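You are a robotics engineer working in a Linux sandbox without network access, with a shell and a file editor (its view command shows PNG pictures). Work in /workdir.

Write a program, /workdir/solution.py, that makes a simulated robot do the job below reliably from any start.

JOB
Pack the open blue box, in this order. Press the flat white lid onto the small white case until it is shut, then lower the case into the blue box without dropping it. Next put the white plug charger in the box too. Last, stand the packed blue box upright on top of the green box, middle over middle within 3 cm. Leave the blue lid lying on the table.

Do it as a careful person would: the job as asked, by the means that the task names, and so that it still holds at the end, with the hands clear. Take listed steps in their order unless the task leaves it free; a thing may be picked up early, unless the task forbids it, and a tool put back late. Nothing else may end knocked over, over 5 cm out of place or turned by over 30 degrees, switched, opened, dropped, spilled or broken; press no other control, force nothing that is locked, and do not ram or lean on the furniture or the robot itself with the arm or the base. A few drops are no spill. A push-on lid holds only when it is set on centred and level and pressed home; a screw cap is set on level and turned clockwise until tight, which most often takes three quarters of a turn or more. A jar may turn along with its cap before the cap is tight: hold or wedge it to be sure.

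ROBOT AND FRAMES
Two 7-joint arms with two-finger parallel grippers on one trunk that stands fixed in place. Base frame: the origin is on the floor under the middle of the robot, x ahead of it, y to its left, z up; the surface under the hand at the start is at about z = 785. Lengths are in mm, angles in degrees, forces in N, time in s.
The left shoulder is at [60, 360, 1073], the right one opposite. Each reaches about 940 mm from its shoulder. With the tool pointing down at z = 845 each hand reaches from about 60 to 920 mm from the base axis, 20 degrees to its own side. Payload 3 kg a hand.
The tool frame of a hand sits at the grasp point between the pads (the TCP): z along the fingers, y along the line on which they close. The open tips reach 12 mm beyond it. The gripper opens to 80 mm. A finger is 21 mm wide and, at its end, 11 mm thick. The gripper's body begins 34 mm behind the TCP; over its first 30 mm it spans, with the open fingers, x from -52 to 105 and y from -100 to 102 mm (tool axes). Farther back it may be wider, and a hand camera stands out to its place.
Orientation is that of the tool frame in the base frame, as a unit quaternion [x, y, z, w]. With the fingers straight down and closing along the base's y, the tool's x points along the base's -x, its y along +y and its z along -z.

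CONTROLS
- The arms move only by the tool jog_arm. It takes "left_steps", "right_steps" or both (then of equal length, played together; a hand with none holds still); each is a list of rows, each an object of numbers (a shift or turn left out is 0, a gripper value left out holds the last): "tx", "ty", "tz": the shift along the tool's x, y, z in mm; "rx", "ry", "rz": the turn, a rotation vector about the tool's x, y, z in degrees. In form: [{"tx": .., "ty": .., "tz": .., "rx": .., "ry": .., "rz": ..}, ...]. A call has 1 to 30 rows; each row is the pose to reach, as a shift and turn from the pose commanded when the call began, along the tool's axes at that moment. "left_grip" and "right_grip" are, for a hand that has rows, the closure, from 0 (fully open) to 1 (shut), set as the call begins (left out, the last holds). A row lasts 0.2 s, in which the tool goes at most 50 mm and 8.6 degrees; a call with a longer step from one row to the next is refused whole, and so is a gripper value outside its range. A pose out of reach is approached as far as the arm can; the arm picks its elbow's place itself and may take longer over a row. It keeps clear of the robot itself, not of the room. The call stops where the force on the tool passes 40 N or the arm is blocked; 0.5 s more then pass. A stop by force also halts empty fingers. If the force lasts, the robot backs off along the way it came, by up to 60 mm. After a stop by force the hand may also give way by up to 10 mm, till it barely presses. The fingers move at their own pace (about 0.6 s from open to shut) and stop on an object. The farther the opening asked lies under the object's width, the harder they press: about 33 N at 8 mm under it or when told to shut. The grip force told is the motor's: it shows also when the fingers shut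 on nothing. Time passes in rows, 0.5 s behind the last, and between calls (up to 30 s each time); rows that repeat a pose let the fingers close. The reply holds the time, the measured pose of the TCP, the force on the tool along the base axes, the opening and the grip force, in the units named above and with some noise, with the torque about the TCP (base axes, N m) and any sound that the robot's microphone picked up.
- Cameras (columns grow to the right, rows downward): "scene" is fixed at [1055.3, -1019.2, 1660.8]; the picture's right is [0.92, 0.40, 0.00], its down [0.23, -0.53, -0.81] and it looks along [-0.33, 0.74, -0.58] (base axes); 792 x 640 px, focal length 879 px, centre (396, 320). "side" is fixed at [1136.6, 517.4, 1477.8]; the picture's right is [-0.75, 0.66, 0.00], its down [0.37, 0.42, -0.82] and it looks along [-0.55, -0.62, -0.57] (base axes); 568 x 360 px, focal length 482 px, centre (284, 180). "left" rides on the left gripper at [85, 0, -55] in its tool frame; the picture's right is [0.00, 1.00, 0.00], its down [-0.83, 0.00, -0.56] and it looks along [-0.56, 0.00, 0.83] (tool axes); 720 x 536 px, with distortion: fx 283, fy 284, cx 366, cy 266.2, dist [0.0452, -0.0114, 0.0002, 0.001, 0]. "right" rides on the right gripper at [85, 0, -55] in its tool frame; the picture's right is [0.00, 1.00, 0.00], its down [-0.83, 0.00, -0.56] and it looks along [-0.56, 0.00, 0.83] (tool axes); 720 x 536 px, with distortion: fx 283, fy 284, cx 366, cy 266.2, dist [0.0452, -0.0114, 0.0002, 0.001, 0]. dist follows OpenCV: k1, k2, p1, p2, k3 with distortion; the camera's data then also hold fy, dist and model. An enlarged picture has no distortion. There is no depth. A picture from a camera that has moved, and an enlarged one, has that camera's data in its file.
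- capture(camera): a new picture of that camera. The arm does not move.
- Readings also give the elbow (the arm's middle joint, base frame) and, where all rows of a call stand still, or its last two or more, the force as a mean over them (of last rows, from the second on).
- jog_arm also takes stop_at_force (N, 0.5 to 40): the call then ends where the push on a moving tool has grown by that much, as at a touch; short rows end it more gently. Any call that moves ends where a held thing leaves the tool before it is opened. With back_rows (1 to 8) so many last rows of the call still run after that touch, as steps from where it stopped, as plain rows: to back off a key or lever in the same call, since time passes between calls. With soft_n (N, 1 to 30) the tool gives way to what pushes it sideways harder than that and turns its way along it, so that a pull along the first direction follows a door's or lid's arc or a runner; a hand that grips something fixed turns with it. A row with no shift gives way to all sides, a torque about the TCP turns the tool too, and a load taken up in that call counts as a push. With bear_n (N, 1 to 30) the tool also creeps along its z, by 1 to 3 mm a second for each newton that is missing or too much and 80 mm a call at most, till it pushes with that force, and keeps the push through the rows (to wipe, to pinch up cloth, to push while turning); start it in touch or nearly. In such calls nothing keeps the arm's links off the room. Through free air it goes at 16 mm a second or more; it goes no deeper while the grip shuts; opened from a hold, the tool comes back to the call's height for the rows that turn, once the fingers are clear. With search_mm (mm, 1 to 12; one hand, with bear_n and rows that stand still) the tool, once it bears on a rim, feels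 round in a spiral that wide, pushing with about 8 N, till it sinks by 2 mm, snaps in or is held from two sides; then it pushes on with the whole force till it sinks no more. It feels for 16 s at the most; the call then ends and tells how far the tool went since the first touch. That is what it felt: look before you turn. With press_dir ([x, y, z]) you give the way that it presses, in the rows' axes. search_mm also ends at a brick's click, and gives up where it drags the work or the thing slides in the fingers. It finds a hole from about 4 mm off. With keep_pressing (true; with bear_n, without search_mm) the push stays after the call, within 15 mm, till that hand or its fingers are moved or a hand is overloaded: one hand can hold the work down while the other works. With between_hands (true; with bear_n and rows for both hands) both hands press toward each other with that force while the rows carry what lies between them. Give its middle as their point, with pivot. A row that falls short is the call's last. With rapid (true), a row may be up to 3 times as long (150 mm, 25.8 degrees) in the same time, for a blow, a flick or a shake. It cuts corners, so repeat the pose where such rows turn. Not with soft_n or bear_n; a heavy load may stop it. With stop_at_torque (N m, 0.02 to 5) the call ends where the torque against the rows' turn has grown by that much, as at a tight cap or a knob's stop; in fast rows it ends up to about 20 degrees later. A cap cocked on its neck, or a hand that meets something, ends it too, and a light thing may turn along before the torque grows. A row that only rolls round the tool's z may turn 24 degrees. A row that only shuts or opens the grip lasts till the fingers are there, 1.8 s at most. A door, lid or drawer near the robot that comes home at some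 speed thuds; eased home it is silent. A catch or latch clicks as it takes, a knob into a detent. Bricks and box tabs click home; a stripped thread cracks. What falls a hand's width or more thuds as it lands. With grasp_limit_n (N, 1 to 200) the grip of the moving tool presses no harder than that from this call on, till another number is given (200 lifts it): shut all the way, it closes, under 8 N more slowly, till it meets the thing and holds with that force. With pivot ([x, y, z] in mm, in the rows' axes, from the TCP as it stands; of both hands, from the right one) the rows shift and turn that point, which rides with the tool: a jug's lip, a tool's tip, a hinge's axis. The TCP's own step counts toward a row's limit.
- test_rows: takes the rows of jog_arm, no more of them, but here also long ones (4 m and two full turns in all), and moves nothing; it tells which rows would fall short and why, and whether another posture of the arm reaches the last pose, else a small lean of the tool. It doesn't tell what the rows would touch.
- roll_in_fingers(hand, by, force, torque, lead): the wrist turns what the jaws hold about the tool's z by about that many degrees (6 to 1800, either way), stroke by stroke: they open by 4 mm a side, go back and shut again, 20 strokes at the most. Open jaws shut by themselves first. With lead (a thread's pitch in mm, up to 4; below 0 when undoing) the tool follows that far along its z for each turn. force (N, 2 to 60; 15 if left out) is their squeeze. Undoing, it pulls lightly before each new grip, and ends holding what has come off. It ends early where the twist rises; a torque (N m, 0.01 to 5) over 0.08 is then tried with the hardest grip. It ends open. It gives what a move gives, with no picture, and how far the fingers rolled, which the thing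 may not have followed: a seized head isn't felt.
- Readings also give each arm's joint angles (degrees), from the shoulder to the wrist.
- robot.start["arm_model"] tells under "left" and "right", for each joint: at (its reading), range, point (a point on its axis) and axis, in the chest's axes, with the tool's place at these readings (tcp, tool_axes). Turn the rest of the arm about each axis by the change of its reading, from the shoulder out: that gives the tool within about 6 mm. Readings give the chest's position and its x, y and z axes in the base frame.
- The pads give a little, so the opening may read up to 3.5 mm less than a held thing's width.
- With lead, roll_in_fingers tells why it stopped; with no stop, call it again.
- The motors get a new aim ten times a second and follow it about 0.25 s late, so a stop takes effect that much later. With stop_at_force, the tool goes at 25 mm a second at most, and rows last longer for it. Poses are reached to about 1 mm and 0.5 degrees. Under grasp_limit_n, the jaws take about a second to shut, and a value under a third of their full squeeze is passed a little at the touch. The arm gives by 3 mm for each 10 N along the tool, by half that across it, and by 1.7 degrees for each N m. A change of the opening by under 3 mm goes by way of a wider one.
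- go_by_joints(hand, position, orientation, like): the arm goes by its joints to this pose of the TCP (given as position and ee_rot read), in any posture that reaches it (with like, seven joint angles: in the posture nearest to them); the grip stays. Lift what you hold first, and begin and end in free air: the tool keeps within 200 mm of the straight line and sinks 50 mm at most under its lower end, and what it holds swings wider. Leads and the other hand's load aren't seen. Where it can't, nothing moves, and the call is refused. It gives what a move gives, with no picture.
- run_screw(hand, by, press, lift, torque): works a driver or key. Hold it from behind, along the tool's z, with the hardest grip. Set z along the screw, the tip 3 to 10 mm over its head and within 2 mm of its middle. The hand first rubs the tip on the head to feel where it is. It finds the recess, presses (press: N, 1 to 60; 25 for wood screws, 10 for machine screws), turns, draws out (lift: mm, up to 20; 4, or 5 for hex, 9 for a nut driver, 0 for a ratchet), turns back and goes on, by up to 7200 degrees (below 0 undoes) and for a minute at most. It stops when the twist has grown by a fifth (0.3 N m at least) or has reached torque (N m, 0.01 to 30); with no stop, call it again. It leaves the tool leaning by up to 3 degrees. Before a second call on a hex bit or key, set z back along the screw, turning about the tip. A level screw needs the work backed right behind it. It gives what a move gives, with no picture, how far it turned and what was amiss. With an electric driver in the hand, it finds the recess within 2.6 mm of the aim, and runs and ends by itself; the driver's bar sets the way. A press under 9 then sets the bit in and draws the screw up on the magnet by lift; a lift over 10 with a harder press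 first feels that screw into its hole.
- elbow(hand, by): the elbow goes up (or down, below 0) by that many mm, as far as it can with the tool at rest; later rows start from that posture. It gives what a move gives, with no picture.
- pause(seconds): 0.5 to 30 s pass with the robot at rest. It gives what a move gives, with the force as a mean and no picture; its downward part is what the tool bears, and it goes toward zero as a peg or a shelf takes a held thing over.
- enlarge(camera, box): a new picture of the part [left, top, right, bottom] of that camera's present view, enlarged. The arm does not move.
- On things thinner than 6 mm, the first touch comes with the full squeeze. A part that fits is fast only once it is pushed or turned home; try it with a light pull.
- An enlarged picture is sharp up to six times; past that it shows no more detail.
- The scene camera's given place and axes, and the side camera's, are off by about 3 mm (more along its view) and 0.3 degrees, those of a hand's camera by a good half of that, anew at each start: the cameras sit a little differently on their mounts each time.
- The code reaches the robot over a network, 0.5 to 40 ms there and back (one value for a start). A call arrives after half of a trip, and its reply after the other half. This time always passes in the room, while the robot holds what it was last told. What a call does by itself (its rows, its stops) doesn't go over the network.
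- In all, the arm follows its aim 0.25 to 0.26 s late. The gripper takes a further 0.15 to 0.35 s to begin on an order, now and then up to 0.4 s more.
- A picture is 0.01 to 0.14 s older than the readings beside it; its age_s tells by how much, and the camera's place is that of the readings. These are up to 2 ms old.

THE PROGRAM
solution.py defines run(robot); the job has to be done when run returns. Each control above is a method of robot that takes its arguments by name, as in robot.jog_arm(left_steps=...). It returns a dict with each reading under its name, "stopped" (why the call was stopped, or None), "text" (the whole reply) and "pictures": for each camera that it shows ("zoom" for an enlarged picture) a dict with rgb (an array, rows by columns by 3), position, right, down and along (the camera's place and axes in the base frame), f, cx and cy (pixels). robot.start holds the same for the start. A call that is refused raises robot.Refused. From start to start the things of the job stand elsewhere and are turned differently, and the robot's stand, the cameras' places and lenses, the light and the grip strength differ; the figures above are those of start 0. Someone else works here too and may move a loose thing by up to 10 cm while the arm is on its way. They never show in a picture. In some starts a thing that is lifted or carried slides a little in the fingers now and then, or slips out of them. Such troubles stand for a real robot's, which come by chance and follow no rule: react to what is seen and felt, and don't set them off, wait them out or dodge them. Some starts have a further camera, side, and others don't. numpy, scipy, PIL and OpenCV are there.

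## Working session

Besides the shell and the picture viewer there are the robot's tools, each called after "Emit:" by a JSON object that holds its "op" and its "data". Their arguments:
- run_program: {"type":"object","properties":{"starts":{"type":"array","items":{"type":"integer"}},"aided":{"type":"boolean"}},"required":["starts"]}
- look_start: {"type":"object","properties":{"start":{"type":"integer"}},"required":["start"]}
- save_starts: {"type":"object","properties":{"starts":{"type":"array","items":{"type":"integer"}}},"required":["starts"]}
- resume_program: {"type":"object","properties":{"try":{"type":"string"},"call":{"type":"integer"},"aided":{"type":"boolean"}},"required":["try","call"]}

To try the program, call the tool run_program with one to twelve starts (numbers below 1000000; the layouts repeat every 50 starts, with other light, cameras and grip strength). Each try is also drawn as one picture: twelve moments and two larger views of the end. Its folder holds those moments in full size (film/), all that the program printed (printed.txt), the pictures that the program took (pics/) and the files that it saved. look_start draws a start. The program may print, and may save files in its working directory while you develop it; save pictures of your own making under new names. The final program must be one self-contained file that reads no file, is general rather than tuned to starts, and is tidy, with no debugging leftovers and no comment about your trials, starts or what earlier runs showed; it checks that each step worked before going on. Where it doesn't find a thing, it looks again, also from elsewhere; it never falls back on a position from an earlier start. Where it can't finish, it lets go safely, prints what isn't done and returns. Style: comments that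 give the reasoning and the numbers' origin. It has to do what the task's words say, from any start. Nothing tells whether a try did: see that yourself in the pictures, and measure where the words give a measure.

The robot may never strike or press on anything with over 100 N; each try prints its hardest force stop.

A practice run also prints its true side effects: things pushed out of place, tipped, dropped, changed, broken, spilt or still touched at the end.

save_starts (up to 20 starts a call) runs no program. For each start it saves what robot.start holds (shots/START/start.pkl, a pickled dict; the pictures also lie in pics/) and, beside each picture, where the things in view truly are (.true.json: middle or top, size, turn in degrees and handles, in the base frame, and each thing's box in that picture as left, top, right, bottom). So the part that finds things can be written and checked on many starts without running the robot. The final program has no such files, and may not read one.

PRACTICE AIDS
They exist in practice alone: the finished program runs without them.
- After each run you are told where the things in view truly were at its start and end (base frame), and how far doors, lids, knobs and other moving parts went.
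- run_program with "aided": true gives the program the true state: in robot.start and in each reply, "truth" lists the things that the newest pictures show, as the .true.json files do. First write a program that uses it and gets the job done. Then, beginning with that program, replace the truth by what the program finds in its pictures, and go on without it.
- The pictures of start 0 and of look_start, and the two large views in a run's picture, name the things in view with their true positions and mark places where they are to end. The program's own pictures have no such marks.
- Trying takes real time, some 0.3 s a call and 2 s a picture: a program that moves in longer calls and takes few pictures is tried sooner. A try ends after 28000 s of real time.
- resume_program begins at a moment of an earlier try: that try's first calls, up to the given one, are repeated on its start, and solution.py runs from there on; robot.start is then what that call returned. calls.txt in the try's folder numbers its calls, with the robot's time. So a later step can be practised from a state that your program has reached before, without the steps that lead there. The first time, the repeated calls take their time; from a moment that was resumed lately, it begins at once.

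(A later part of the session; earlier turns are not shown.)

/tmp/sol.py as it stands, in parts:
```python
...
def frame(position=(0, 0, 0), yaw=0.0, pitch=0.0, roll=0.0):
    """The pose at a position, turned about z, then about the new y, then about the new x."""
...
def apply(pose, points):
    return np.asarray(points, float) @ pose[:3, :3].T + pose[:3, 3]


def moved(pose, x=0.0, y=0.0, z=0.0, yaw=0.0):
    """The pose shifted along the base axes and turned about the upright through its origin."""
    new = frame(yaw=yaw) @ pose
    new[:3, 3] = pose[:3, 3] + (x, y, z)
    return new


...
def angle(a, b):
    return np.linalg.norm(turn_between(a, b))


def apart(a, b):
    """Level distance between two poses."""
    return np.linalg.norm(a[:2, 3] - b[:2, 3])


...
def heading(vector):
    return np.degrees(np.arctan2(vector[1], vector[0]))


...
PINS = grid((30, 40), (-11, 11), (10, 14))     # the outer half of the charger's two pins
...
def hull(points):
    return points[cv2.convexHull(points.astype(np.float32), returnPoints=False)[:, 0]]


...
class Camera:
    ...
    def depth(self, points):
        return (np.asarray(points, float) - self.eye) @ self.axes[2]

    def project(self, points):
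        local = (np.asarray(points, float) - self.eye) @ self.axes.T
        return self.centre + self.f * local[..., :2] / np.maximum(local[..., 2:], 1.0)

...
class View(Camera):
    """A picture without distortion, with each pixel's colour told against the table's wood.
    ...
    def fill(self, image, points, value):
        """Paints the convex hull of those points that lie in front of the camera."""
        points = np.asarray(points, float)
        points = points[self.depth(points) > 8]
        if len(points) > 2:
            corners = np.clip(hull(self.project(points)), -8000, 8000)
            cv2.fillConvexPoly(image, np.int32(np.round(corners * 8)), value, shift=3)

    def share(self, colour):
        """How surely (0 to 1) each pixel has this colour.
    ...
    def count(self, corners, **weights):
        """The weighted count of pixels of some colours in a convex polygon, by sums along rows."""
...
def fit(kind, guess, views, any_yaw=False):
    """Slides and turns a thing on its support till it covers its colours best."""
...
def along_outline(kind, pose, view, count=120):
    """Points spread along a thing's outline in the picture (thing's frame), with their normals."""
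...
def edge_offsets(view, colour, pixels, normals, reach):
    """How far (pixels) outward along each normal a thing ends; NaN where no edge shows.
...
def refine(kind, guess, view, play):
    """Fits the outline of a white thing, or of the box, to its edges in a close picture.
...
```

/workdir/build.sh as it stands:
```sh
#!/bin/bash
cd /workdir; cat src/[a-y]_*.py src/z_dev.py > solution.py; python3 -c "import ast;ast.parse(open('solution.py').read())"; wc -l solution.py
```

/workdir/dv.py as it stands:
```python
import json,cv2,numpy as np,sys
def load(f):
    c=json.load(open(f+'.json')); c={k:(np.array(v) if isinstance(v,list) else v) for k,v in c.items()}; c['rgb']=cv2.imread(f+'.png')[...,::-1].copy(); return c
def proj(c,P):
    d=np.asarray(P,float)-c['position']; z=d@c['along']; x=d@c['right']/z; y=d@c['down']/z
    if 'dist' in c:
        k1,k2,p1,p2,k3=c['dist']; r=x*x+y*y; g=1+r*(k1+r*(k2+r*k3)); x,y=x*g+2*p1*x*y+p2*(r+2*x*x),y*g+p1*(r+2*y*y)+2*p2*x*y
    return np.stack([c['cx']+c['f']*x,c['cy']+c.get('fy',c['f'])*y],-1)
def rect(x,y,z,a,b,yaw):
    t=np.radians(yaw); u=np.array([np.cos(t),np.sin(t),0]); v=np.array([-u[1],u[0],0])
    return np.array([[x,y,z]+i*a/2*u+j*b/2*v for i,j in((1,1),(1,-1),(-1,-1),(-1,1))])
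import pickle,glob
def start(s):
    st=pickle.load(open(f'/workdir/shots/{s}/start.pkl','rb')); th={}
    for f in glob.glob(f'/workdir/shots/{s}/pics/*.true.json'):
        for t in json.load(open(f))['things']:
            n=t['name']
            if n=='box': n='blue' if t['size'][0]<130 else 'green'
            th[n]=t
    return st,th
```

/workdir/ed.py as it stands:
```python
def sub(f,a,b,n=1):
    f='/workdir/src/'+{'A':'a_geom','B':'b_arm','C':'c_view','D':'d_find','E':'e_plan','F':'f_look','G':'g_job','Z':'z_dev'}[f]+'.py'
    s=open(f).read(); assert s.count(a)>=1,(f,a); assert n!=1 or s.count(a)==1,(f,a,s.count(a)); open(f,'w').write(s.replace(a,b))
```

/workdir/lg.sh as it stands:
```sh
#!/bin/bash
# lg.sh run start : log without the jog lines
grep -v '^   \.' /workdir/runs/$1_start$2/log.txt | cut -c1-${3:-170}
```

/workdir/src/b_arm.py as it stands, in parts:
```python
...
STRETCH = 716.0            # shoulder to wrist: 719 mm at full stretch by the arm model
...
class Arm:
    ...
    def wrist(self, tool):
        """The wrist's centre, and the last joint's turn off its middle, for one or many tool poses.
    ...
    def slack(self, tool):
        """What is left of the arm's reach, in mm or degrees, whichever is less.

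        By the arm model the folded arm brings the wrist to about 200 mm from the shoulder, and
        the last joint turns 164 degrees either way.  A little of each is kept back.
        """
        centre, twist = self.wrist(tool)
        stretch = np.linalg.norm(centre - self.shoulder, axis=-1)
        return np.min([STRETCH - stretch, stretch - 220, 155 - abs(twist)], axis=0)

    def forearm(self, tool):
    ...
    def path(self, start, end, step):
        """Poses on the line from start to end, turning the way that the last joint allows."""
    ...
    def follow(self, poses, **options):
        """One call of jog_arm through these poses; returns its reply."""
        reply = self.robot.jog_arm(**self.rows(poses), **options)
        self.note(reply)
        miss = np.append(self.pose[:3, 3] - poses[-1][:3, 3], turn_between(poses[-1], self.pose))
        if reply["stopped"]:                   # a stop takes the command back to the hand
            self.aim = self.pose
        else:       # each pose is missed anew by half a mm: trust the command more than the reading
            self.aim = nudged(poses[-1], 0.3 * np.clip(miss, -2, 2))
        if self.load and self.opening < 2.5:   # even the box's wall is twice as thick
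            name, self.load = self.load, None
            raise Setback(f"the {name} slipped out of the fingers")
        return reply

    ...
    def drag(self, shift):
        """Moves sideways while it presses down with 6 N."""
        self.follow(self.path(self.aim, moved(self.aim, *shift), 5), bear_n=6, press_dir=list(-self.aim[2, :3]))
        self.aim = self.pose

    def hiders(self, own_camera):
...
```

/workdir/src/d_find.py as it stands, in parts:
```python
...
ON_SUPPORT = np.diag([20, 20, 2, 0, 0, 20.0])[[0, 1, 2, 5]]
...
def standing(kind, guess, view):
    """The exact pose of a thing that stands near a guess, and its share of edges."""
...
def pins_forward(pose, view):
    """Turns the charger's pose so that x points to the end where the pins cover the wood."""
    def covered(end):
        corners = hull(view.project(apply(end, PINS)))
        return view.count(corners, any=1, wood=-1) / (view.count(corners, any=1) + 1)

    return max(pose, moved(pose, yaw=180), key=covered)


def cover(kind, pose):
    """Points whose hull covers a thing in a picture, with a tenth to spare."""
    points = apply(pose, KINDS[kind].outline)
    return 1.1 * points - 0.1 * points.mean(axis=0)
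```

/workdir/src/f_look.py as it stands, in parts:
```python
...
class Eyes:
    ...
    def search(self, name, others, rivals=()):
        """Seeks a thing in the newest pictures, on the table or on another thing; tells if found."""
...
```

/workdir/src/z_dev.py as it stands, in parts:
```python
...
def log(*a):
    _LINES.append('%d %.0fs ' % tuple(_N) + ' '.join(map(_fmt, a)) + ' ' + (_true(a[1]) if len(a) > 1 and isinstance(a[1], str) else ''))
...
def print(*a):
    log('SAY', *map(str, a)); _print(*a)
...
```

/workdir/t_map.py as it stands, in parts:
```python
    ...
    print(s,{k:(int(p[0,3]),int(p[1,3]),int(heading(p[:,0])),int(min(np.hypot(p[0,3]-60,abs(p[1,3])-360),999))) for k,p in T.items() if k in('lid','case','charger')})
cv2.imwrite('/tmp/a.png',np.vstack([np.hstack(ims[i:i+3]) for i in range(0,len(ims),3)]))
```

```bash
cd /workdir; ./lg.sh 018 11 150 | sed -n '1,9p;/closed charger/,/closed box/p'; echo; grep -B3 -A1 "SAY Set" runs/018_start14/log.txt | cut -c1-220; echo;  ./lg.sh 018 61 150 | sed -n '/closed shut/,/closed box/p'; grep -B2 "SAY Set" runs/018_start61/log.txt | cut -c1-320; echo; grep -h "measure box\|measure shut" runs/018*/log.txt | awk '{print $4, $(NF-6)}' | tr '\n' ';'
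```

```text
1 0s identified case (723.4 341.4 785.0 y64.5 t0) (726.6 344.4 785.0 y63.9 t0) 0.84 TRUE(726 344 785 y65 t0)
2 0s identified lid (864.5 237.8 785.0 y-91.5 t0) (862.5 237.5 785.0 y-89.6 t0) 0.56 
3 0s identified charger (745.6 38.2 785.0 y70.5 t0) (747.9 39.6 785.0 y-111.0 t0) 0.97 TRUE(748 39 785 y-111 t0)
3 0s survey missing [] [('green box', 1.88), ('box', 1.69), ('case', 1.48), ('lid', 1.53), ('charger', 1.63)] 
8 40s measure lid left (870.6 239.4 785.0 y-89.8 t0) True 1.00 -0.75 TRUE(870 239 785 y90 t0)
8 40s replan lid left (848.8 236.9 859.8 y-269.8 t5) 79.90 cost 142 TRUE(870 239 785 y90 t0)
13 62s measure lid left (871.5 239.2 785.0 y-90.0 t0) True 1.00 -1.16 TRUE(870 239 785 y90 t0)
19 72s measure lid left (827.5 239.1 785.0 y-90.6 t0) True 1.00 -0.95 TRUE(826 239 785 y89 t0)
24 80s measure lid left (827.2 239.3 785.0 y-90.5 t0) True 1.00 -1.05 TRUE(826 239 785 y89 t0)
83 186s closed charger right (779.9 -15.3 804.3 y74.4 t10) 34.90 cost 47 TRUE(779 -16 785 y-106 t0)
86 190s in hand charger right (600.5 -161.6 912.6 y24.9 t0) True 0.93 [-0.7 -0.8  0.1] 0.26 TRUE(599 -161 913 y-155 t0)
87 190s measure box right (601.0 -160.6 785.0 y24.6 t0) True 0.96 -2.10 TRUE(599 -161 785 y205 t0)
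88 190s measure shut case right (569.5 -175.1 789.0 y-155.0 t0) True 0.85 -2.67 TRUE(568 -175 789 y25 t0)
90 195s lowered charger (618.1 -151.8 873.7 y24.5 t11) [-0.   0.1  5.1] True TRUE(618 -152 854 y-156 t0)
94 199s measure box right (600.9 -160.7 785.0 y24.7 t0) True 1.00 -2.67 TRUE(599 -161 785 y205 t0)
95 199s in box charger (627.4 -148.4 789.0 y24.7 t0) TRUE(632 -145 789 y-155 t90)
98 202s measure box right (600.3 -161.1 785.0 y24.6 t0) True 0.97 -2.67 TRUE(599 -161 785 y205 t0)
101 208s closed box right (624.6 -213.3 863.0 y24.5 t0) 5.10 cost 22 TRUE(599 -161 785 y205 t0)

   .36 r [ 495.1 -250.7  915.1] o48.7 F[ 0.1 -0.2 -0.1] n7   {'case': ([499.0, -249.0, 877.0], 91.0, 0)}
   .37 r [ 493.6 -251.5  974.7] o48.7 F[-0.5 -0.4 -0.9] n4   {'case': ([498.0, -250.0, 936.0], 91.0, 0)}
   .38 r [ 496.2 -250.4  944.8] o48.7 F[-0.6  0.  -0.8] n2   {'case': ([501.0, -249.0, 906.0], 91.0, 0)}
38 90s SAY Setback: the right arm was held up on its way down 
   .39 r [ 496.4 -250.5  944.7] o48.7 F[-0.3  0.9 -0.1] n5   {'case': ([501.0, -249.0, 906.0], 91.0, 0)}
--
   .45 r [ 495.6 -200.7  902.4] o48.7 F[ 0.5 -0.5  0.2] n2   {'case': ([500.0, -199.0, 864.0], 91.0, 0)}
   .46 r [ 495.4 -198.8  948.6] o48.7 F[ 0.1 -0.6 -0.9] n4   {'case': ([499.0, -197.0, 910.0], 91.0, 1)}
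   .47 r [ 495.9 -201.   932.3] o48.7 F[-0.1  0.6  0. ] n2   {'case': ([500.0, -199.0, 894.0], 91.0, 1)}
47 96s SAY Setback: the right arm was held up on its way down 
   .48 r [ 496.1 -200.9  932.4] o48.7 F[-0.1 -0.7  0. ] n5   {'case': ([500.0, -199.0, 894.0], 91.0, 1)}

48 97s closed shut case left (724.4 341.4 860.5 y64.8 t0) 40.60 cost 40 TRUE(725 342 785 y65 t0)
52 104s in hand shut case left (590.6 -158.0 911.6 y24.7 t1) True 0.88 [1.1 1.2 1.4] 0.69 TRUE(593 -158 912 y25 t0)
53 104s measure box left (596.9 -159.7 785.0 y24.5 t0) True 0.97 3.19 TRUE(599 -161 785 y205 t0)
55 113s lowered shut case (629.7 -146.2 864.8 y24.7 t1) [ 0.3  0.  -0.6] True TRUE(631 -146 789 y25 t1)
59 117s measure box left (595.8 -160.2 785.0 y24.6 t0) True 1.00 3.19 TRUE(599 -161 785 y205 t0)
60 117s in box shut case (624.1 -147.3 789.0 y24.6 t0) TRUE(631 -146 789 y25 t0)
65 129s measure charger right (750.0 41.0 785.0 y68.7 t0) True 0.97 -0.51 TRUE(748 39 785 y-111 t0)
68 134s closed charger right (749.9 40.1 804.5 y68.9 t10) 35.20 cost 49 TRUE(749 39 785 y-111 t0)
71 139s in hand charger right (597.0 -160.6 913.4 y24.7 t1) True 0.93 [-0.5 -0.4  0.4] 0.70 TRUE(595 -160 914 y-155 t0)
72 139s measure box right (601.4 -160.7 785.0 y24.6 t0) True 0.96 -0.51 TRUE(599 -161 785 y205 t0)
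73 139s measure shut case right (633.5 -145.8 789.0 y24.6 t0) False 0.63 -0.51 TRUE(631 -146 789 y25 t0)
76 144s SAY Setback: the charger did not come down in the box 
81 145s survey missing [] [('green box', 1.08), ('box', 1.13)] 
84 154s lowered charger (698.6 39.6 830.7 y29.9 t11) [-0.5 -0.4  0.7] False TRUE(698 40 811 y-150 t0)
85 157s lowered charger (699.2 40.4 804.4 y30.0 t11) [ 0.1  0.4 -0.6] True TRUE(699 40 785 y-150 t0)
88 160s measure charger right (700.0 39.5 785.0 y29.8 t0) True 0.95 -1.57 TRUE(698 40 785 y-150 t0)
95 165s survey missing [] [('green box', 1.57), ('box', 1.07), ('charger', 0.38)] 
99 176s measure charger left (695.5 40.0 785.0 y-150.2 t0) True 0.95 3.38 TRUE(698 40 785 y-150 t0)
102 181s closed charger left (694.8 40.1 802.6 y29.5 t0) 35.30 cost 43 TRUE(697 42 785 y-150 t0)
105 185s in hand charger left (594.9 -157.5 911.8 y-156.3 t0) True 0.95 [-0.5  1.7 -0. ] 0.42 TRUE(597 -158 912 y-156 t0)
106 185s measure box left (596.9 -160.4 785.0 y24.5 t0) True 0.87 3.38 TRUE(599 -161 785 y205 t0)
107 185s measure shut case left (629.0 -145.7 789.0 y24.5 t0) False 0.40 3.38 TRUE(631 -146 789 y25 t0)
109 190s lowered charger (579.7 -169.9 861.6 y24.8 t1) [ 0.9  0.6 -1.3] False TRUE(581 -169 844 y-155 t1)
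113 194s measure box left (596.1 -160.3 785.0 y24.5 t0) True 1.00 3.38 TRUE(599 -161 785 y205 t0)
114 194s in box charger (575.7 -169.5 789.0 y24.5 t0) TRUE(581 -169 789 y-155 t0)
117 197s measure box left (596.9 -160.1 785.0 y24.5 t0) True 0.92 3.38 TRUE(599 -161 785 y205 t0)
120 202s closed box left (572.4 -106.8 863.5 y24.7 t0) 5.40 cost 21 TRUE(598 -159 785 y205 t0)
   .75 r [ 564.1 -177.1  891.1] o35.2 F[-0.6  0.7  0.1] n5  stopped in row 4 (right hand): F; cmd on the row's line, as far along as the tool got {'case': ([631.0, -146.0, 824.0], 25.0, 0), 'blue': ([599.0, -161.0, 833.0], 115.0, 0), 'rger': ([555.0, -181.0, 884.0], -156.0, 0), ' lid': ([631.0, -146.0, 859.0], 25.0, 0)
   .76 r [ 564.  -177.4  921.5] o35.2 F[ 0.1  0.6 -0.8] n3   {'blue': ([599.0, -161.0, 833.0], 115.0, 0), 'rger': ([555.0, -182.0, 914.0], -155.0, 0), ' lid': ([631.0, -146.0, 859.0], 25.0, 0)}
76 144s SAY Setback: the charger did not come down in the box 

shut 1.00;box 0.97;box 0.95;box 0.92;box 0.98;box 0.85;shut 0.65;box 0.98;box 0.93;shut 1.00;shut 0.99;shut 1.00;box 0.97;box 0.96;box 0.96;shut 0.85;box 1.00;box 0.97;shut 1.00;box 0.87;box 1.00;box 0.92;shut 0.57;box 0.96;box 0.99;box 0.95;box 0.98;shut 1.00;box 1.00;box 0.98;box 0.93;shut 0.50;box 1.00;box 0.98;shut 1.00;box 0.97;box 1.00;box 0.96;shut 0.63;box 0.87;shut 0.40;box 1.00;box 0.92;shut 1.00;box 0.98;box 0.99;box 0.96;shut 0.48;box 0.98;box 0.92;
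```

```bash
cd /workdir; python3 - <<'E'
from ed import sub
sub('D','''    """Turns the charger's pose so that x points to the end where the pins cover the wood."""
    def covered(end):
        corners = hull(view.project(apply(end, PINS)))
        return view.count(corners, any=1, wood=-1) / (view.count(corners, any=1) + 1)
''','''    """Turns the charger's pose so that x points to the end where the pins cover the wood.

    They cover a third of the room that they span.  An end behind the body has no say.
    """
    def covered(end):
        span = np.zeros_like(view.open)
        view.fill(span, apply(end, PINS), 1)
        view.fill(span, cover("charger", end), 0)
        return np.sum(span * view.open * (0.85 - view.share("wood")))
''')
sub('B','''        By the arm model the folded arm brings the wrist to about 200 mm from the shoulder, and
        the last joint turns 164 degrees either way.  A little of each is kept back.
        """
        centre, twist = self.wrist(tool)
        stretch = np.linalg.norm(centre - self.shoulder, axis=-1)
        return np.min([STRETCH - stretch, stretch - 220, 155 - abs(twist)], axis=0)
''','''        By the arm model the folded arm brings the wrist to about 200 mm from the shoulder, the
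        last joint turns 164 degrees either way, and the wrist bends back by 33.  Some of each is
        kept back.  The arm's halves are 327 and 393 mm long; the forearm's axis is 12 degrees off.
        """
        centre, twist = self.wrist(tool)
        x, y, z = np.moveaxis(centre - self.shoulder, -1, 0)
        level, stretch = np.hypot(x, y), np.sqrt(x * x + y * y + z * z)
        fold = np.degrees(np.arccos(np.minimum((stretch ** 2 + 393 ** 2 - 327 ** 2) / (2 * 393 * stretch), 1)))
        hand = heading(((tool[..., 0, 2] * x + tool[..., 1, 2] * y) / level, -tool[..., 2, 2]))
        bend = hand - (heading((level, -z)) + fold + 12)      # both counted down from the level
        return np.min([STRETCH - stretch, stretch - 220, 155 - abs(twist), bend + 12], axis=0)
''')
sub('B','''        if reply["stopped"]:                   # a stop takes the command back to the hand
''','''        if reply["stopped"] or np.linalg.norm(miss[:3]) > 6:   # the command then goes back to the hand
''')
sub('B','''        self.follow(self.path(self.aim, moved(self.aim, *shift), 5), bear_n=6, press_dir=list(-self.aim[2, :3]))
        self.aim = self.pose
''','''        self.follow(self.path(self.aim, moved(self.aim, *shift), 5), bear_n=6, press_dir=list(-self.aim[2, :3]))
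''')
E
cat > ld.py <<'E'
import sys,pickle,glob,json,os
exec(''.join(open(f).read() for f in sorted(glob.glob('/workdir/src/[a-y]_*.py'))))
import dv
cv2.setNumThreads(1)
np.set_printoptions(precision=1,suppress=True,linewidth=200)
def zooms(pattern):
    for r in sorted(glob.glob('/workdir/runs/'+pattern)):
        if not os.path.exists(r+'/dump.pkl'): continue
        J,D=pickle.load(open(r+'/dump.pkl','rb')); fs=sorted(glob.glob(r+'/pics/*_zoom.png'))
        for d,f in zip(D,fs):
            d['file']=f; d['view']=lambda d=d,f=f: View(dv.load(f[:-4]),d['wood'],d['hiders']); yield d
def tpose(d):
    t=d['true']; x,y,_=t['centre']; yaw=t['yaw']
    if d['name']=='charger': x-=9*np.cos(np.radians(yaw)); y-=9*np.sin(np.radians(yaw))
    return frame((x,y,t['foot_top_z'][0]),yaw+90*(d['name']=='box'))
E
cat > /tmp/v.py <<'E'
import sys; sys.path[:0]=['/workdir']
from ld import *
rng=np.random.default_rng(0); bad=0;n=0; out=[]
for d in zooms('018*'):
    if d['name']=='charger' and d['true'] and not d['load']:
        v=d['view'](); p,e=standing('charger',d['guess'],v)
        if e<0.7: continue
        def covered(end):
            span = np.zeros_like(v.open); v.fill(span, apply(end, PINS), 1); v.fill(span, cover("charger", end), 0)
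            return (span*v.open).sum(), round(float((span*v.open*(1-v.share('wood'))).sum()/((span*v.open).sum()+1)),2)
        q=pins_forward(p,v); print(d['cam'],int(angle(q,tpose(d))),covered(q),covered(moved(q,yaw=180)),end=' | ')
print()
for d in zooms('018*'):
    if d['name']=='box' and d['true']:
        v=d['view'](); p0,e0=standing('box',d['guess'],v)
        if e0<0.7: continue
        for k in range(2):
            a=rng.uniform(0,6.3); r=rng.uniform(10,45); p,e=standing('box',moved(p0,r*np.cos(a),r*np.sin(a),0,rng.uniform(-15,15)),v); n+=1
            if apart(p,p0)>2.5: print(d['file'][-30:],d['load'],'%.0f %.2f -> %.2f'%(apart(p,p0),e0,e))
print(n)
E
OMP_NUM_THREADS=1 python3 /tmp/v.py
```

```text
scene 0 (np.uint64(3466), 0.22) (np.uint64(4379), 0.0) | right 2 (np.uint64(0), 0.0) (np.uint64(7383), 0.0) | right 0 (np.uint64(133), 0.54) (np.uint64(7337), 0.0) | right 0 (np.uint64(3543), 0.23) (np.uint64(10943), 0.0) | right 0 (np.uint64(3543), 0.24) (np.uint64(10755), 0.0) | right 0 (np.uint64(3169), 0.23) (np.uint64(11387), 0.0) | right 0 (np.uint64(2864), 0.26) (np.uint64(2314), 0.0) | left 0 (np.uint64(0), 0.0) (np.uint64(6291), 0.0) | right 0 (np.uint64(12907), 0.23) (np.uint64(2356), 0.0) | right 0 (np.uint64(2265), 0.29) (np.uint64(2204), 0.0) | right 0 (np.uint64(12229), 0.26) (np.uint64(3642), 0.0) | right 0 (np.uint64(2659), 0.29) (np.uint64(2478), 0.0) | side 0 (np.uint64(1912), 0.3) (np.uint64(2006), 0.0) | left 0 (np.uint64(3705), 0.23) (np.uint64(10648), 0.0) | left 0 (np.uint64(3514), 0.19) (np.uint64(10408), 0.0) | right 0 (np.uint64(10481), 0.23) (np.uint64(3096), 0.0) | left 0 (np.uint64(3414), 0.29) (np.uint64(3092), 0.0) | right 0 (np.uint64(11533), 0.25) (np.uint64(2067), 0.0) | right 0 (np.uint64(12170), 0.24) (np.uint64(2062), 0.0) |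 left 0 (np.uint64(12510), 0.25) (np.uint64(3611), 0.0) | scene 0 (np.uint64(6496), 0.27) (np.uint64(6182), 0.0) | right 0 (np.uint64(10661), 0.26) (np.uint64(3362), 0.0) | right 0 (np.uint64(10107), 0.24) (np.uint64(3317), 0.0) | right 0 (np.uint64(10600), 0.24) (np.uint64(3006), 0.0) | 
s/018_start9/pics/113_zoom.png None 40 0.99 -> 0.92
94
```

```bash
cd /workdir; python3 - <<'E'
from ed import sub
sub('D','They cover a third of','They cover a quarter of'); sub('D','(0.85 - view','(0.9 - view')
E
./build.sh; cat > sm.py <<'E'
import sys,glob,re
for r in sorted(glob.glob('/workdir/runs/%s_*'%sys.argv[1])):
    try: L=open(r+'/log.txt').read().splitlines()
    except: print(r,'NO LOG'); continue
    seat=sum('lowered lid' in l and ' 86' in l.split('(')[1][8:18] for l in L if not l.startswith(' '))
    sl=[re.search(r'\[(.*?)\] (\S+)',l) for l in L if ' in hand ' in l and 'True' in l]
    mx=max([max(abs(float(x)) for x in m.group(1).split()) for m in sl]+[0]); ma=max([float(m.group(2)) for m in sl]+[0])
    ed=[float(re.search(r'True (\S+)',l).group(1)) for l in L if (' measure ' in l or ' in hand ' in l) and 'True' in l]
    heard={w for l in L if l.startswith('   .') for w in re.findall(r'thud|crack|click',l)}
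    print(r.split('/')[-1],L[-1].strip(),'seatings',seat,'slide %.1f/%.1f'%(mx,ma),'minedge %.2f'%min(ed+[1]),'replans',sum(' replan ' in l for l in L),heard or '')
E
python3 sm.py 018
```

```text
1450 solution.py
018_start0 160 292s END cpu 57 seatings 2 slide 1.4/0.9 minedge 0.80 replans 2 
018_start11 115 223s END cpu 53 seatings 1 slide 2.1/0.7 minedge 0.85 replans 2 
018_start14 138 220s END cpu 34 seatings 1 slide 1.7/0.9 minedge 0.83 replans 1 
018_start3 149 323s END cpu 95 seatings 1 slide 1.6/0.7 minedge 0.93 replans 0 
018_start61 134 216s END cpu 39 seatings 2 slide 3.7/0.7 minedge 0.87 replans 0 
018_start9 111 204s END cpu 41 seatings 1 slide 1.4/0.7 minedge 0.91 replans 0 
```

Emit:
{"op": "run_program", "data": {"starts": [105,107,112,119,130,131,132,133,135,136,138,139], "aided": true}}

```text
start 105: the program ran to its end; ended at 140 s after 79 calls; force stops 0; side effects: none; picture: runs/019_start105/film.png
truly, at the start (base frame, mm): small case middle [769.0, 67.0, 820.0], turned 102.0 degrees; box middle [622.0, -178.0, 833.0], turned 143.0 degrees; plug charger middle [803.0, -91.0, 797.0], turned 172.0 degrees; box middle [430.0, 69.0, 824.0], turned 124.0 degrees; box lid middle [367.0, -350.0, 798.0], turned 90.0 degrees; stop button middle [794.0, 358.0, 884.0], slid to 0.0 (shut 0.0, open 6.0)
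truly, at the end (base frame, mm): small case middle [411.0, 94.0, 903.0], turned 123.0 degrees; box middle [432.0, 65.0, 912.0], turned -146.0 degrees; plug charger middle [448.0, 42.0, 880.0], turned -56.0 degrees; box middle [430.0, 69.0, 824.0], turned 124.0 degrees; box lid middle [367.0, -350.0, 798.0], turned 90.0 degrees; curled paper middle [580.0, -489.0, 803.0]; small case lid middle [411.0, 94.0, 938.0], turned 124.0 degrees; turntable switch middle [546.0, -765.0, 835.0], turned to -9.0 degrees (shut -9.0, open 9.0)
truly, parts that move: stop button slides from 0 (shut) to 6 (open) mm: 0 at the start, 0 to 0 on the way, 0 at the end; right table drawer slides from 0 (shut) to 340 (open) mm: 0 at the start, 0 to 0 on the way, 0 at the end; turntable switch turns from -9 (shut) to 9 (open) degrees: -9 at the start, -9 to -9 on the way, -9 at the end
Done.

start 107: the program ran to its end; ended at 150 s after 86 calls; force stops 0; side effects: none; picture: runs/019_start107/film.png
truly, at the start (base frame, mm): small case middle [683.0, 120.0, 820.0], turned -120.0 degrees; box middle [511.0, -215.0, 833.0], turned 43.0 degrees; plug charger middle [746.0, -299.0, 797.0], turned -93.0 degrees; box middle [425.0, 329.0, 824.0], turned -8.0 degrees; stop button middle [794.0, 408.0, 884.0], slid to 0.0 (shut 0.0, open 6.0); small case lid middle [820.0, 165.0, 790.0], turned 90.0 degrees
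truly, at the end (base frame, mm): small case middle [392.0, 337.0, 903.0], turned 172.0 degrees; box middle [425.0, 331.0, 912.0], turned 82.0 degrees; plug charger middle [454.0, 327.0, 880.0], turned -8.0 degrees; box middle [425.0, 329.0, 824.0], turned -8.0 degrees; small case lid middle [392.0, 337.0, 938.0], turned -8.0 degrees; box lid middle [320.0, -385.0, 798.0], turned 90.0 degrees; curled paper middle [580.0, -439.0, 803.0]; turntable switch middle [546.0, -715.0, 835.0], turned to -9.0 degrees (shut -9.0, open 9.0); turntable platter middle [410.0, -780.0, 837.0], turned to -0.0 degrees (shut 0.0, open 360.0); scan turntable middle [435.0, -780.0, 809.0], turned 90.0 degrees
truly, parts that move: stop button slides from 0 (shut) to 6 (open) mm: 0 at the start, 0 to 0 on the way, 0 at the end; turntable switch turns from -9 (shut) to 9 (open) degrees: -9 at the start, -9 to -9 on the way, -9 at the end; turntable platter turns from 0 (shut) to 360 (open) degrees: -0 at the start, -0 to -0 on the way, -0 at the end; right table drawer slides from 0 (shut) to 340 (open) mm: 0 at the start, 0 to 0 on the way, 0 at the end; middle table drawer slides from 0 (shut) to 340 (open) mm: 0 at the start, 0 to 0 on the way, 0 at the end
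Done.

start 112: the program ran to its end; ended at 152 s after 92 calls; force stops 0; side effects: none; picture: runs/019_start112/film.png
truly, at the start (base frame, mm): small case middle [686.0, 67.0, 820.0], turned -106.0 degrees; box middle [754.0, -216.0, 833.0], turned -81.0 degrees; plug charger middle [738.0, -72.0, 797.0], turned 171.0 degrees; box middle [481.0, -61.0, 824.0], turned -14.0 degrees; stop button middle [794.0, 408.0, 884.0], slid to 0.0 (shut 0.0, open 6.0); small case lid middle [820.0, 172.0, 790.0], turned 90.0 degrees
truly, at the end (base frame, mm): small case middle [490.0, -25.0, 903.0], turned -104.0 degrees; box middle [482.0, -61.0, 912.0], turned -14.0 degrees; plug charger middle [475.0, -88.0, 880.0], turned -104.0 degrees; box middle [481.0, -61.0, 824.0], turned -14.0 degrees; box lid middle [320.0, -378.0, 798.0], turned 90.0 degrees; curled paper middle [580.0, -439.0, 803.0]; turntable switch middle [545.0, -715.0, 835.0], turned to -9.0 degrees (shut -9.0, open 9.0); turntable platter middle [410.0, -780.0, 837.0], turned to -0.0 degrees (shut 0.0, open 360.0); scan turntable middle [435.0, -780.0, 809.0], turned 90.0 degrees
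truly, parts that move: stop button slides from 0 (shut) to 6 (open) mm: 0 at the start, 0 to 0 on the way, 0 at the end; turntable switch turns from -9 (shut) to 9 (open) degrees: -9 at the start, -9 to -9 on the way, -9 at the end; turntable platter turns from 0 (shut) to 360 (open) degrees: -0 at the start, -0 to -0 on the way, -0 at the end; right table drawer slides from 0 (shut) to 340 (open) mm: 0 at the start, 0 to 0 on the way, 0 at the end; middle table drawer slides from 0 (shut) to 340 (open) mm: 0 at the start, 0 to 0 on the way, 0 at the end
Done.

start 119: the program ran to its end; ended at 151 s after 89 calls; force stops 0; side effects: none; picture: runs/019_start119/film.png
truly, at the start (base frame, mm): small case middle [716.0, 110.0, 820.0], turned -151.0 degrees; box middle [564.0, 206.0, 833.0], turned 25.0 degrees; plug charger middle [377.0, -26.0, 797.0], turned -169.0 degrees; box middle [757.0, -223.0, 824.0], turned -3.0 degrees; stop button middle [456.0, -408.0, 884.0], slid to 0.0 (shut 0.0, open 6.0); small case lid middle [430.0, -97.0, 790.0], turned -90.0 degrees; stop button box middle [423.0, -422.0, 827.0], turned -156.0 degrees
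truly, at the end (base frame, mm): small case middle [762.0, -183.0, 903.0], turned -91.0 degrees; box middle [761.0, -217.0, 912.0], turned -2.0 degrees; plug charger middle [759.0, -250.0, 880.0], turned 88.0 degrees; box middle [757.0, -223.0, 824.0], turned -3.0 degrees; stop button middle [456.0, -408.0, 884.0], slid to 0.0 (shut 0.0, open 6.0); stop button box middle [423.0, -422.0, 827.0], turned -156.0 degrees; curled paper middle [670.0, 439.0, 803.0]
truly, parts that move: stop button slides from 0 (shut) to 6 (open) mm: 0 at the start, 0 to 0 on the way, 0 at the end; right table drawer slides from 0 (shut) to 340 (open) mm: 0 at the start, 0 to 0 on the way, 0 at the end
Done.

start 130: the program ran to its end; ended at 171 s after 101 calls; force stops 0; side effects: none; picture: runs/019_start130/film.png
truly, at the start (base frame, mm): small case middle [772.0, -326.0, 820.0], turned -34.0 degrees; box middle [537.0, -353.0, 833.0], turned -55.0 degrees; plug charger middle [788.0, -230.0, 797.0], turned 7.0 degrees; box middle [426.0, 139.0, 824.0], turned 74.0 degrees; box lid middle [320.0, -543.0, 798.0], turned 90.0 degrees; curled paper middle [580.0, -539.0, 803.0]; small case lid middle [820.0, 7.0, 790.0], turned 90.0 degrees; stop button middle [794.0, 308.0, 884.0], slid to 0.0 (shut 0.0, open 6.0)
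truly, at the end (base frame, mm): small case middle [436.0, 172.0, 903.0], turned 73.0 degrees; box middle [426.0, 138.0, 912.0], turned -17.0 degrees; plug charger middle [417.0, 112.0, 880.0], turned 73.0 degrees; box middle [426.0, 139.0, 824.0], turned 74.0 degrees; box lid middle [320.0, -543.0, 798.0], turned 90.0 degrees; small case lid middle [436.0, 172.0, 938.0], turned -107.0 degrees; curled paper middle [580.0, -539.0, 803.0]
truly, parts that move: stop button slides from 0 (shut) to 6 (open) mm: 0 at the start, 0 to 0 on the way, 0 at the end; right table drawer slides from 0 (shut) to 340 (open) mm: 0 at the start, 0 to 0 on the way, 0 at the end; middle table drawer slides from 0 (shut) to 340 (open) mm: 0 at the start, 0 to 0 on the way, 0 at the end; turntable switch turns from -9 (shut) to 9 (open) degrees: -9 at the start, -9 to -9 on the way, -9 at the end
Done.

start 131: the program ran to its end; ended at 160 s after 96 calls; force stops 0; side effects: none; picture: runs/019_start131/film.png
truly, at the start (base frame, mm): small case middle [841.0, -110.0, 820.0], turned -104.0 degrees; box middle [595.0, -182.0, 833.0], turned 33.0 degrees; plug charger middle [750.0, -100.0, 797.0], turned 3.0 degrees; box middle [351.0, -13.0, 824.0], turned -95.0 degrees; curled paper middle [580.0, -439.0, 803.0]; stop button middle [794.0, 408.0, 884.0], slid to 0.0 (shut 0.0, open 6.0)
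truly, at the end (base frame, mm): small case middle [316.0, -8.0, 903.0], turned -6.0 degrees; box middle [352.0, -12.0, 912.0], turned 84.0 degrees; plug charger middle [380.0, -14.0, 880.0], turned -6.0 degrees; box middle [351.0, -13.0, 824.0], turned -95.0 degrees; box lid middle [320.0, -454.0, 798.0], turned 90.0 degrees; curled paper middle [580.0, -439.0, 803.0]; turntable switch middle [545.0, -715.0, 835.0], turned to -9.0 degrees (shut -9.0, open 9.0); turntable platter middle [410.0, -780.0, 837.0], turned to -0.0 degrees (shut 0.0, open 360.0); scan turntable middle [435.0, -780.0, 809.0], turned 90.0 degrees
truly, parts that move: stop button slides from 0 (shut) to 6 (open) mm: 0 at the start, 0 to 0 on the way, 0 at the end; right table drawer slides from 0 (shut) to 340 (open) mm: 0 at the start, 0 to 0 on the way, 0 at the end; turntable switch turns from -9 (shut) to 9 (open) degrees: -9 at the start, -9 to -9 on the way, -9 at the end; turntable platter turns from 0 (shut) to 360 (open) degrees: -0 at the start, -0 to -0 on the way, -0 at the end
Done.

start 132: the program ran to its end; ended at 140 s after 84 calls; force stops 0; side effects: none; picture: runs/019_start132/film.png
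truly, at the start (base frame, mm): small case middle [600.0, -42.0, 820.0], turned -58.0 degrees; box middle [782.0, -149.0, 833.0], turned 107.0 degrees; plug charger middle [849.0, -366.0, 797.0], turned -65.0 degrees; box middle [521.0, 123.0, 824.0], turned -65.0 degrees; stop button middle [794.0, 358.0, 884.0], slid to 0.0 (shut 0.0, open 6.0)
truly, at the end (base frame, mm): small case middle [489.0, 116.0, 903.0], turned -157.0 degrees; box middle [521.0, 129.0, 912.0], turned 113.0 degrees; plug charger middle [549.0, 142.0, 880.0], turned 23.0 degrees; box middle [521.0, 123.0, 824.0], turned -65.0 degrees; box lid middle [320.0, -510.0, 798.0], turned 90.0 degrees; curled paper middle [580.0, -489.0, 803.0]; small case lid middle [489.0, 116.0, 938.0], turned 23.0 degrees; turntable switch middle [545.0, -765.0, 835.0], turned to -9.0 degrees (shut -9.0, open 9.0)
truly, parts that move: stop button slides from 0 (shut) to 6 (open) mm: 0 at the start, 0 to 0 on the way, 0 at the end; turntable switch turns from -9 (shut) to 9 (open) degrees: -9 at the start, -9 to -9 on the way, -9 at the end; right table drawer slides from 0 (shut) to 340 (open) mm: 0 at the start, 0 to 0 on the way, 0 at the end; middle table drawer slides from 0 (shut) to 340 (open) mm: 0 at the start, 0 to 0 on the way, 0 at the end
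Done.

start 133: the program ran to its end; ended at 151 s after 81 calls; force stops 0; side effects: none; picture: runs/019_start133/film.png
truly, at the start (base frame, mm): small case middle [681.0, 259.0, 820.0], turned 155.0 degrees; box middle [598.0, -238.0, 833.0], turned 152.0 degrees; plug charger middle [795.0, -148.0, 797.0], turned 158.0 degrees; box middle [496.0, 260.0, 824.0], turned 69.0 degrees; curled paper middle [580.0, -489.0, 803.0]; box lid middle [320.0, -309.0, 798.0], turned 90.0 degrees; stop button middle [794.0, 358.0, 884.0], slid to 0.0 (shut 0.0, open 6.0)
truly, at the end (base frame, mm): small case middle [463.0, 274.0, 903.0], turned 159.0 degrees; box middle [496.0, 261.0, 912.0], turned -110.0 degrees; plug charger middle [522.0, 250.0, 880.0], turned -20.0 degrees; box middle [496.0, 260.0, 824.0], turned 69.0 degrees; small case lid middle [463.0, 274.0, 938.0], turned -21.0 degrees; box lid middle [320.0, -309.0, 798.0], turned 90.0 degrees; curled paper middle [580.0, -489.0, 803.0]; turntable switch middle [546.0, -765.0, 835.0], turned to -9.0 degrees (shut -9.0, open 9.0)
truly, parts that move: stop button slides from 0 (shut) to 6 (open) mm: 0 at the start, 0 to 0 on the way, 0 at the end; turntable switch turns from -9 (shut) to 9 (open) degrees: -9 at the start, -9 to -9 on the way, -9 at the end; right table drawer slides from 0 (shut) to 340 (open) mm: 0 at the start, 0 to 0 on the way, 0 at the end; middle table drawer slides from 0 (shut) to 340 (open) mm: 0 at the start, 0 to 0 on the way, 0 at the end; turntable platter turns from 0 (shut) to 360 (open) degrees: -0 at the start, -0 to -0 on the way, -0 at the end
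Done.

start 135: the program ran to its end; ended at 183 s after 107 calls; force stops 0; side effects: none; picture: runs/019_start135/film.png
truly, at the start (base frame, mm): small case middle [686.0, 32.0, 820.0], turned -172.0 degrees; box middle [796.0, -294.0, 833.0], turned -141.0 degrees; plug charger middle [832.0, 50.0, 797.0], turned -158.0 degrees; box middle [370.0, -30.0, 824.0], turned -116.0 degrees; curled paper middle [580.0, -489.0, 803.0]; box lid middle [320.0, -402.0, 798.0], turned 90.0 degrees; stop button middle [794.0, 358.0, 884.0], slid to 0.0 (shut 0.0, open 6.0)
truly, at the end (base frame, mm): small case middle [341.0, -10.0, 903.0], turned 155.0 degrees; box middle [372.0, -27.0, 912.0], turned -116.0 degrees; plug charger middle [400.0, -39.0, 880.0], turned 154.0 degrees; box middle [370.0, -30.0, 824.0], turned -116.0 degrees; box lid middle [320.0, -402.0, 798.0], turned 90.0 degrees; curled paper middle [580.0, -489.0, 803.0]; turntable switch middle [545.0, -765.0, 835.0], turned to -9.0 degrees (shut -9.0, open 9.0)
truly, parts that move: stop button slides from 0 (shut) to 6 (open) mm: 0 at the start, 0 to 0 on the way, 0 at the end; turntable switch turns from -9 (shut) to 9 (open) degrees: -9 at the start, -9 to -9 on the way, -9 at the end; right table drawer slides from 0 (shut) to 340 (open) mm: 0 at the start, 0 to 0 on the way, 0 at the end; middle table drawer slides from 0 (shut) to 340 (open) mm: 0 at the start, 0 to 0 on the way, 0 at the end
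Setback: the charger is not where it was
Done.

start 136: the program ran to its end; ended at 208 s after 127 calls; force stops 0; side effects: none; picture: runs/019_start136/film.png
truly, at the start (base frame, mm): small case middle [854.0, -150.0, 820.0], turned 121.0 degrees; box middle [570.0, -151.0, 833.0], turned -84.0 degrees; plug charger middle [876.0, -233.0, 797.0], turned -171.0 degrees; box middle [334.0, 27.0, 824.0], turned -46.0 degrees; stop button middle [794.0, 308.0, 884.0], slid to 0.0 (shut 0.0, open 6.0); curled paper middle [580.0, -539.0, 803.0]; box lid middle [320.0, -441.0, 798.0], turned 90.0 degrees; small case lid middle [820.0, 109.0, 790.0], turned 90.0 degrees; stop button box middle [827.0, 322.0, 827.0], turned 24.0 degrees
truly, at the end (base frame, mm): small case middle [359.0, 54.0, 903.0], turned -136.0 degrees; box middle [335.0, 29.0, 912.0], turned -46.0 degrees; plug charger middle [315.0, 10.0, 880.0], turned -136.0 degrees; box middle [334.0, 27.0, 824.0], turned -46.0 degrees; box lid middle [320.0, -441.0, 798.0], turned 90.0 degrees; curled paper middle [580.0, -539.0, 803.0]
truly, parts that move: stop button slides from 0 (shut) to 6 (open) mm: 0 at the start, 0 to 0 on the way, 0 at the end; right table drawer slides from 0 (shut) to 340 (open) mm: 0 at the start, 0 to 0 on the way, 0 at the end; middle table drawer slides from 0 (shut) to 340 (open) mm: 0 at the start, 0 to 0 on the way, 0 at the end
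Setback: the charger did not come down in the box
Done.

start 138: the program ran to its end; ended at 159 s after 92 calls; force stops 0; side effects: none; picture: runs/019_start138/film.png
truly, at the start (base frame, mm): small case middle [663.0, 55.0, 820.0], turned 47.0 degrees; box middle [682.0, -277.0, 833.0], turned 2.0 degrees; plug charger middle [730.0, -152.0, 797.0], turned 160.0 degrees; box middle [514.0, 107.0, 824.0], turned -12.0 degrees; stop button middle [794.0, 358.0, 884.0], slid to 0.0 (shut 0.0, open 6.0); curled paper middle [580.0, -489.0, 803.0]
truly, at the end (base frame, mm): small case middle [479.0, 117.0, 903.0], turned 167.0 degrees; box middle [514.0, 108.0, 912.0], turned 77.0 degrees; plug charger middle [544.0, 101.0, 880.0], turned 167.0 degrees; box middle [514.0, 107.0, 824.0], turned -12.0 degrees; box lid middle [320.0, -488.0, 798.0], turned 90.0 degrees; curled paper middle [580.0, -489.0, 803.0]; small case lid middle [479.0, 117.0, 938.0], turned 167.0 degrees; turntable switch middle [546.0, -765.0, 835.0], turned to -9.0 degrees (shut -9.0, open 9.0)
truly, parts that move: stop button slides from 0 (shut) to 6 (open) mm: 0 at the start, 0 to 0 on the way, 0 at the end; turntable switch turns from -9 (shut) to 9 (open) degrees: -9 at the start, -9 to -9 on the way, -9 at the end; right table drawer slides from 0 (shut) to 340 (open) mm: 0 at the start, 0 to 0 on the way, 0 at the end
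Done.

start 139: the program ran to its end; ended at 162 s after 93 calls; force stops 0; side effects: none; picture: runs/019_start139/film.png
truly, at the start (base frame, mm): small case middle [827.0, 91.0, 820.0], turned -39.0 degrees; box middle [743.0, -172.0, 833.0], turned 34.0 degrees; plug charger middle [745.0, -21.0, 797.0], turned -42.0 degrees; box middle [422.0, 78.0, 824.0], turned -141.0 degrees; stop button middle [794.0, 358.0, 884.0], slid to 0.0 (shut 0.0, open 6.0); stop button box middle [827.0, 373.0, 827.0], turned 24.0 degrees; box lid middle [359.0, -350.0, 798.0], turned 90.0 degrees; curled paper middle [580.0, -489.0, 803.0]; small case lid middle [859.0, 200.0, 790.0], turned 90.0 degrees
truly, at the end (base frame, mm): small case middle [398.0, 113.0, 903.0], turned -51.0 degrees; box middle [422.0, 85.0, 912.0], turned 39.0 degrees; plug charger middle [440.0, 62.0, 880.0], turned -51.0 degrees; box middle [422.0, 78.0, 824.0], turned -141.0 degrees; box lid middle [359.0, -350.0, 798.0], turned 90.0 degrees; curled paper middle [580.0, -489.0, 803.0]; small case lid middle [398.0, 113.0, 938.0], turned 129.0 degrees; turntable switch middle [546.0, -765.0, 835.0], turned to -9.0 degrees (shut -9.0, open 9.0)
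truly, parts that move: stop button slides from 0 (shut) to 6 (open) mm: 0 at the start, 0 to 0 on the way, 0 at the end; right table drawer slides from 0 (shut) to 340 (open) mm: 0 at the start, 0 to 0 on the way, 0 at the end; middle table drawer slides from 0 (shut) to 340 (open) mm: 0 at the start, 0 to 0 on the way, 0 at the end; turntable platter turns from 0 (shut) to 360 (open) degrees: -0 at the start, -0 to -0 on the way, -0 at the end; turntable switch turns from -9 (shut) to 9 (open) degrees: -9 at the start, -9 to -9 on the way, -9 at the end
Done.
```

```bash
cd /workdir; python3 sm.py 019; grep -B7 "SAY Set" runs/019_start136/log.txt | cut -c1-330; grep "lowered charger" runs/019*/log.txt | grep " 8[67].\.. y" | cut -c10-120
```

```text
019_start105 79 139s END cpu 33 seatings 1 slide 2.4/0.8 minedge 0.75 replans 0 
019_start107 86 150s END cpu 32 seatings 1 slide 2.3/1.0 minedge 0.80 replans 1 
019_start112 92 152s END cpu 32 seatings 1 slide 1.8/0.6 minedge 0.91 replans 0 
019_start119 89 150s END cpu 32 seatings 2 slide 1.7/0.7 minedge 0.86 replans 0 
019_start130 101 171s END cpu 37 seatings 2 slide 1.8/0.5 minedge 0.87 replans 0 
019_start131 96 159s END cpu 28 seatings 1 slide 2.5/0.5 minedge 0.94 replans 0 
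019_start132 84 140s END cpu 30 seatings 1 slide 3.0/0.6 minedge 0.85 replans 0 
019_start133 81 151s END cpu 39 seatings 1 slide 2.5/0.9 minedge 0.82 replans 0 
019_start135 107 183s END cpu 38 seatings 1 slide 1.9/0.9 minedge 0.82 replans 0 
019_start136 127 207s END cpu 32 seatings 1 slide 1.4/0.6 minedge 0.77 replans 0 
019_start138 92 159s END cpu 35 seatings 1 slide 1.4/0.5 minedge 0.94 replans 0 
019_start139 93 162s END cpu 38 seatings 1 slide 1.0/0.9 minedge 0.91 replans 0 
   .64 r [ 572.2 -151.5  932.6] o35.2 F[ 0.4 -0.6 -0.9] n13   {'blue': ([570.0, -151.0, 833.0], -84.0, 0), 'rger': ([565.0, -152.0, 924.0], -173.0, 0), ' lid': ([604.0, -147.0, 859.0], -173.0, 0)}
65 129s in hand charger right (572.7 -149.9 910.9 y-173.5 t0) True 0.93 [-0.4  1.4  1. ] 0.04 TRUE(574 -151 912 y-173 t0)
66 129s measure box right (555.7 -151.6 785.0 y6.4 t0) True 0.87 -0.09 TRUE(570 -151 785 y6 t0)
67 129s measure shut case right (602.9 -145.7 789.0 y-173.4 t0) True 0.77 -1.11 TRUE(604 -147 789 y-174 t0)
   .68 r [ 535.7 -155.2  932.7] o35.2 F[-0.1 -0.9 -0.1] n2   {'blue': ([570.0, -151.0, 833.0], -84.0, 0), 'rger': ([529.0, -156.0, 924.0], -173.0, 0), ' lid': ([604.0, -147.0, 859.0], -173.0, 0)}
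   .69 r [ 535.  -156.1  892.9] o35.2 F[ 0.3 -1.2  0.3] n4  stopped in row 4 (right hand): F; cmd on the row's line, as far along as the tool got {'case': ([604.0, -147.0, 824.0], -174.0, 0), 'blue': ([570.0, -151.0, 833.0], -84.0, 0), 'rger': ([528.0, -157.0, 884.0], -173.0, 0), ' lid': ([604.0, -147.0, 859.0], -173.0, 0)}
   .70 r [ 534.9 -156.4  922.3] o35.2 F[-0.6 -0.1 -0.9] n3   {'blue': ([570.0, -151.0, 833.0], -84.0, 0), 'rger': ([528.0, -157.0, 913.0], -173.0, 0), ' lid': ([604.0, -147.0, 859.0], -173.0, 0)}
70 135s SAY Setback: the charger did not come down in the box 
start105/log.txt:54 111s lowered charger (611.4 -191.6 869.0 y53.3 t10) [-0.1 -0.1  0.3] False TRUE(610 -194 84
start107/log.txt:59 116s lowered charger (524.4 -229.9 862.4 y-226.5 t0) [-0.1 -1.2 -0.4] False TRUE(524 -230 8
start112/log.txt:67 125s lowered charger (721.6 -319.2 861.5 y0.2 t0) [ 1.1  0.5 -1.4] False TRUE(723 -319 843 
start119/log.txt:60 114s lowered charger (580.1 169.9 863.1 y-64.1 t0) [-0.2 -0.6  0.3] False TRUE(581 169 844 
start130/log.txt:75 141s lowered charger (504.8 -374.8 861.6 y34.9 t0) [ 1.2  1.8 -1.1] False TRUE(507 -373 844
start131/log.txt:71 131s lowered charger (606.4 -200.1 862.7 y-236.8 t1) [ 0.1 -0.7 -0.3] False TRUE(605 -198 8
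start132/log.txt:59 112s lowered charger (801.4 -141.5 869.2 y17.4 t10) [-1.   1.2  0.6] False TRUE(801 -142 84
start133/log.txt:55 121s lowered charger (587.8 -255.8 863.5 y62.4 t1) [-0.7 -0.5  0.3] False TRUE(588 -255 847
start135/log.txt:81 152s lowered charger (695.5 -160.0 875.0 y-179.8 t21) [ 0.2  0.3 -0.3] False TRUE(697 -160 
start136/log.txt:102 180s lowered charger (549.6 -153.5 863.3 y6.5 t0) [ 0.3 -0.2  0.4] False TRUE(551 -153 845
start138/log.txt:67 130s lowered charger (496.0 -221.6 863.6 y-210.4 t0) [-0.2 -0.9  0.8] False TRUE(496 -222 8
start139/log.txt:66 132s lowered charger (754.7 -189.5 866.4 y-235.8 t11) [-0.  -0.2 -2.6] False TRUE(754 -189 
```

```bash
cd /workdir; cat > /tmp/v.py <<'E'
import sys; sys.path[:0]=['/workdir']
from ld import *
out=[]
for d in zooms('019_start136'):
    if d['name']=='box' and d['n'] in (66,) or d['name']=='box' and d['load']=='shut case':
        v=d['view'](); im=cv2.imread(d['file']); im[v.open==0]//=2
        g=moved(d['guess'],z=d['high'])
        for gg,c in ((fit('box',g,[v]),(0,0,255)),(g,(0,255,0))):
            p,e=refine('box',gg,v,ON_SUPPORT); print(gg[:3,3],p[:3,3],e)
            pts,nn=along_outline('box',p,v); px=v.project(apply(p,pts)); sc=2.5*v.f/v.depth(p[:3,3]); o=edge_offsets(v,'box',px,nn,max(1.5*sc,4))/sc
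            for q,oo in zip(px,o): cv2.circle(im,tuple(np.int32(q)),3,c,-1 if abs(oo)<0.7 else 1)
        out+=[im,cv2.cvtColor(np.uint8(v.share('box')*255),8)]
cv2.imwrite('/tmp/a.png',np.vstack([np.hstack(out[:2]),np.hstack(out[2:4])]))
E
OMP_NUM_THREADS=1 python3 /tmp/v.py
```

```text
[ 573.1 -150.6  786.6] [ 572.  -150.7  783.6] 0.9801980198019802
[ 569.3 -151.6  786.6] [ 572.  -150.7  783.7] 0.9801980198019802
[ 570.3 -149.   784.9] [ 569.3 -150.   782.2] 0.8676470588235294
[ 571.3 -150.9  784.9] [ 569.3 -150.   782.2] 0.8676470588235294
```

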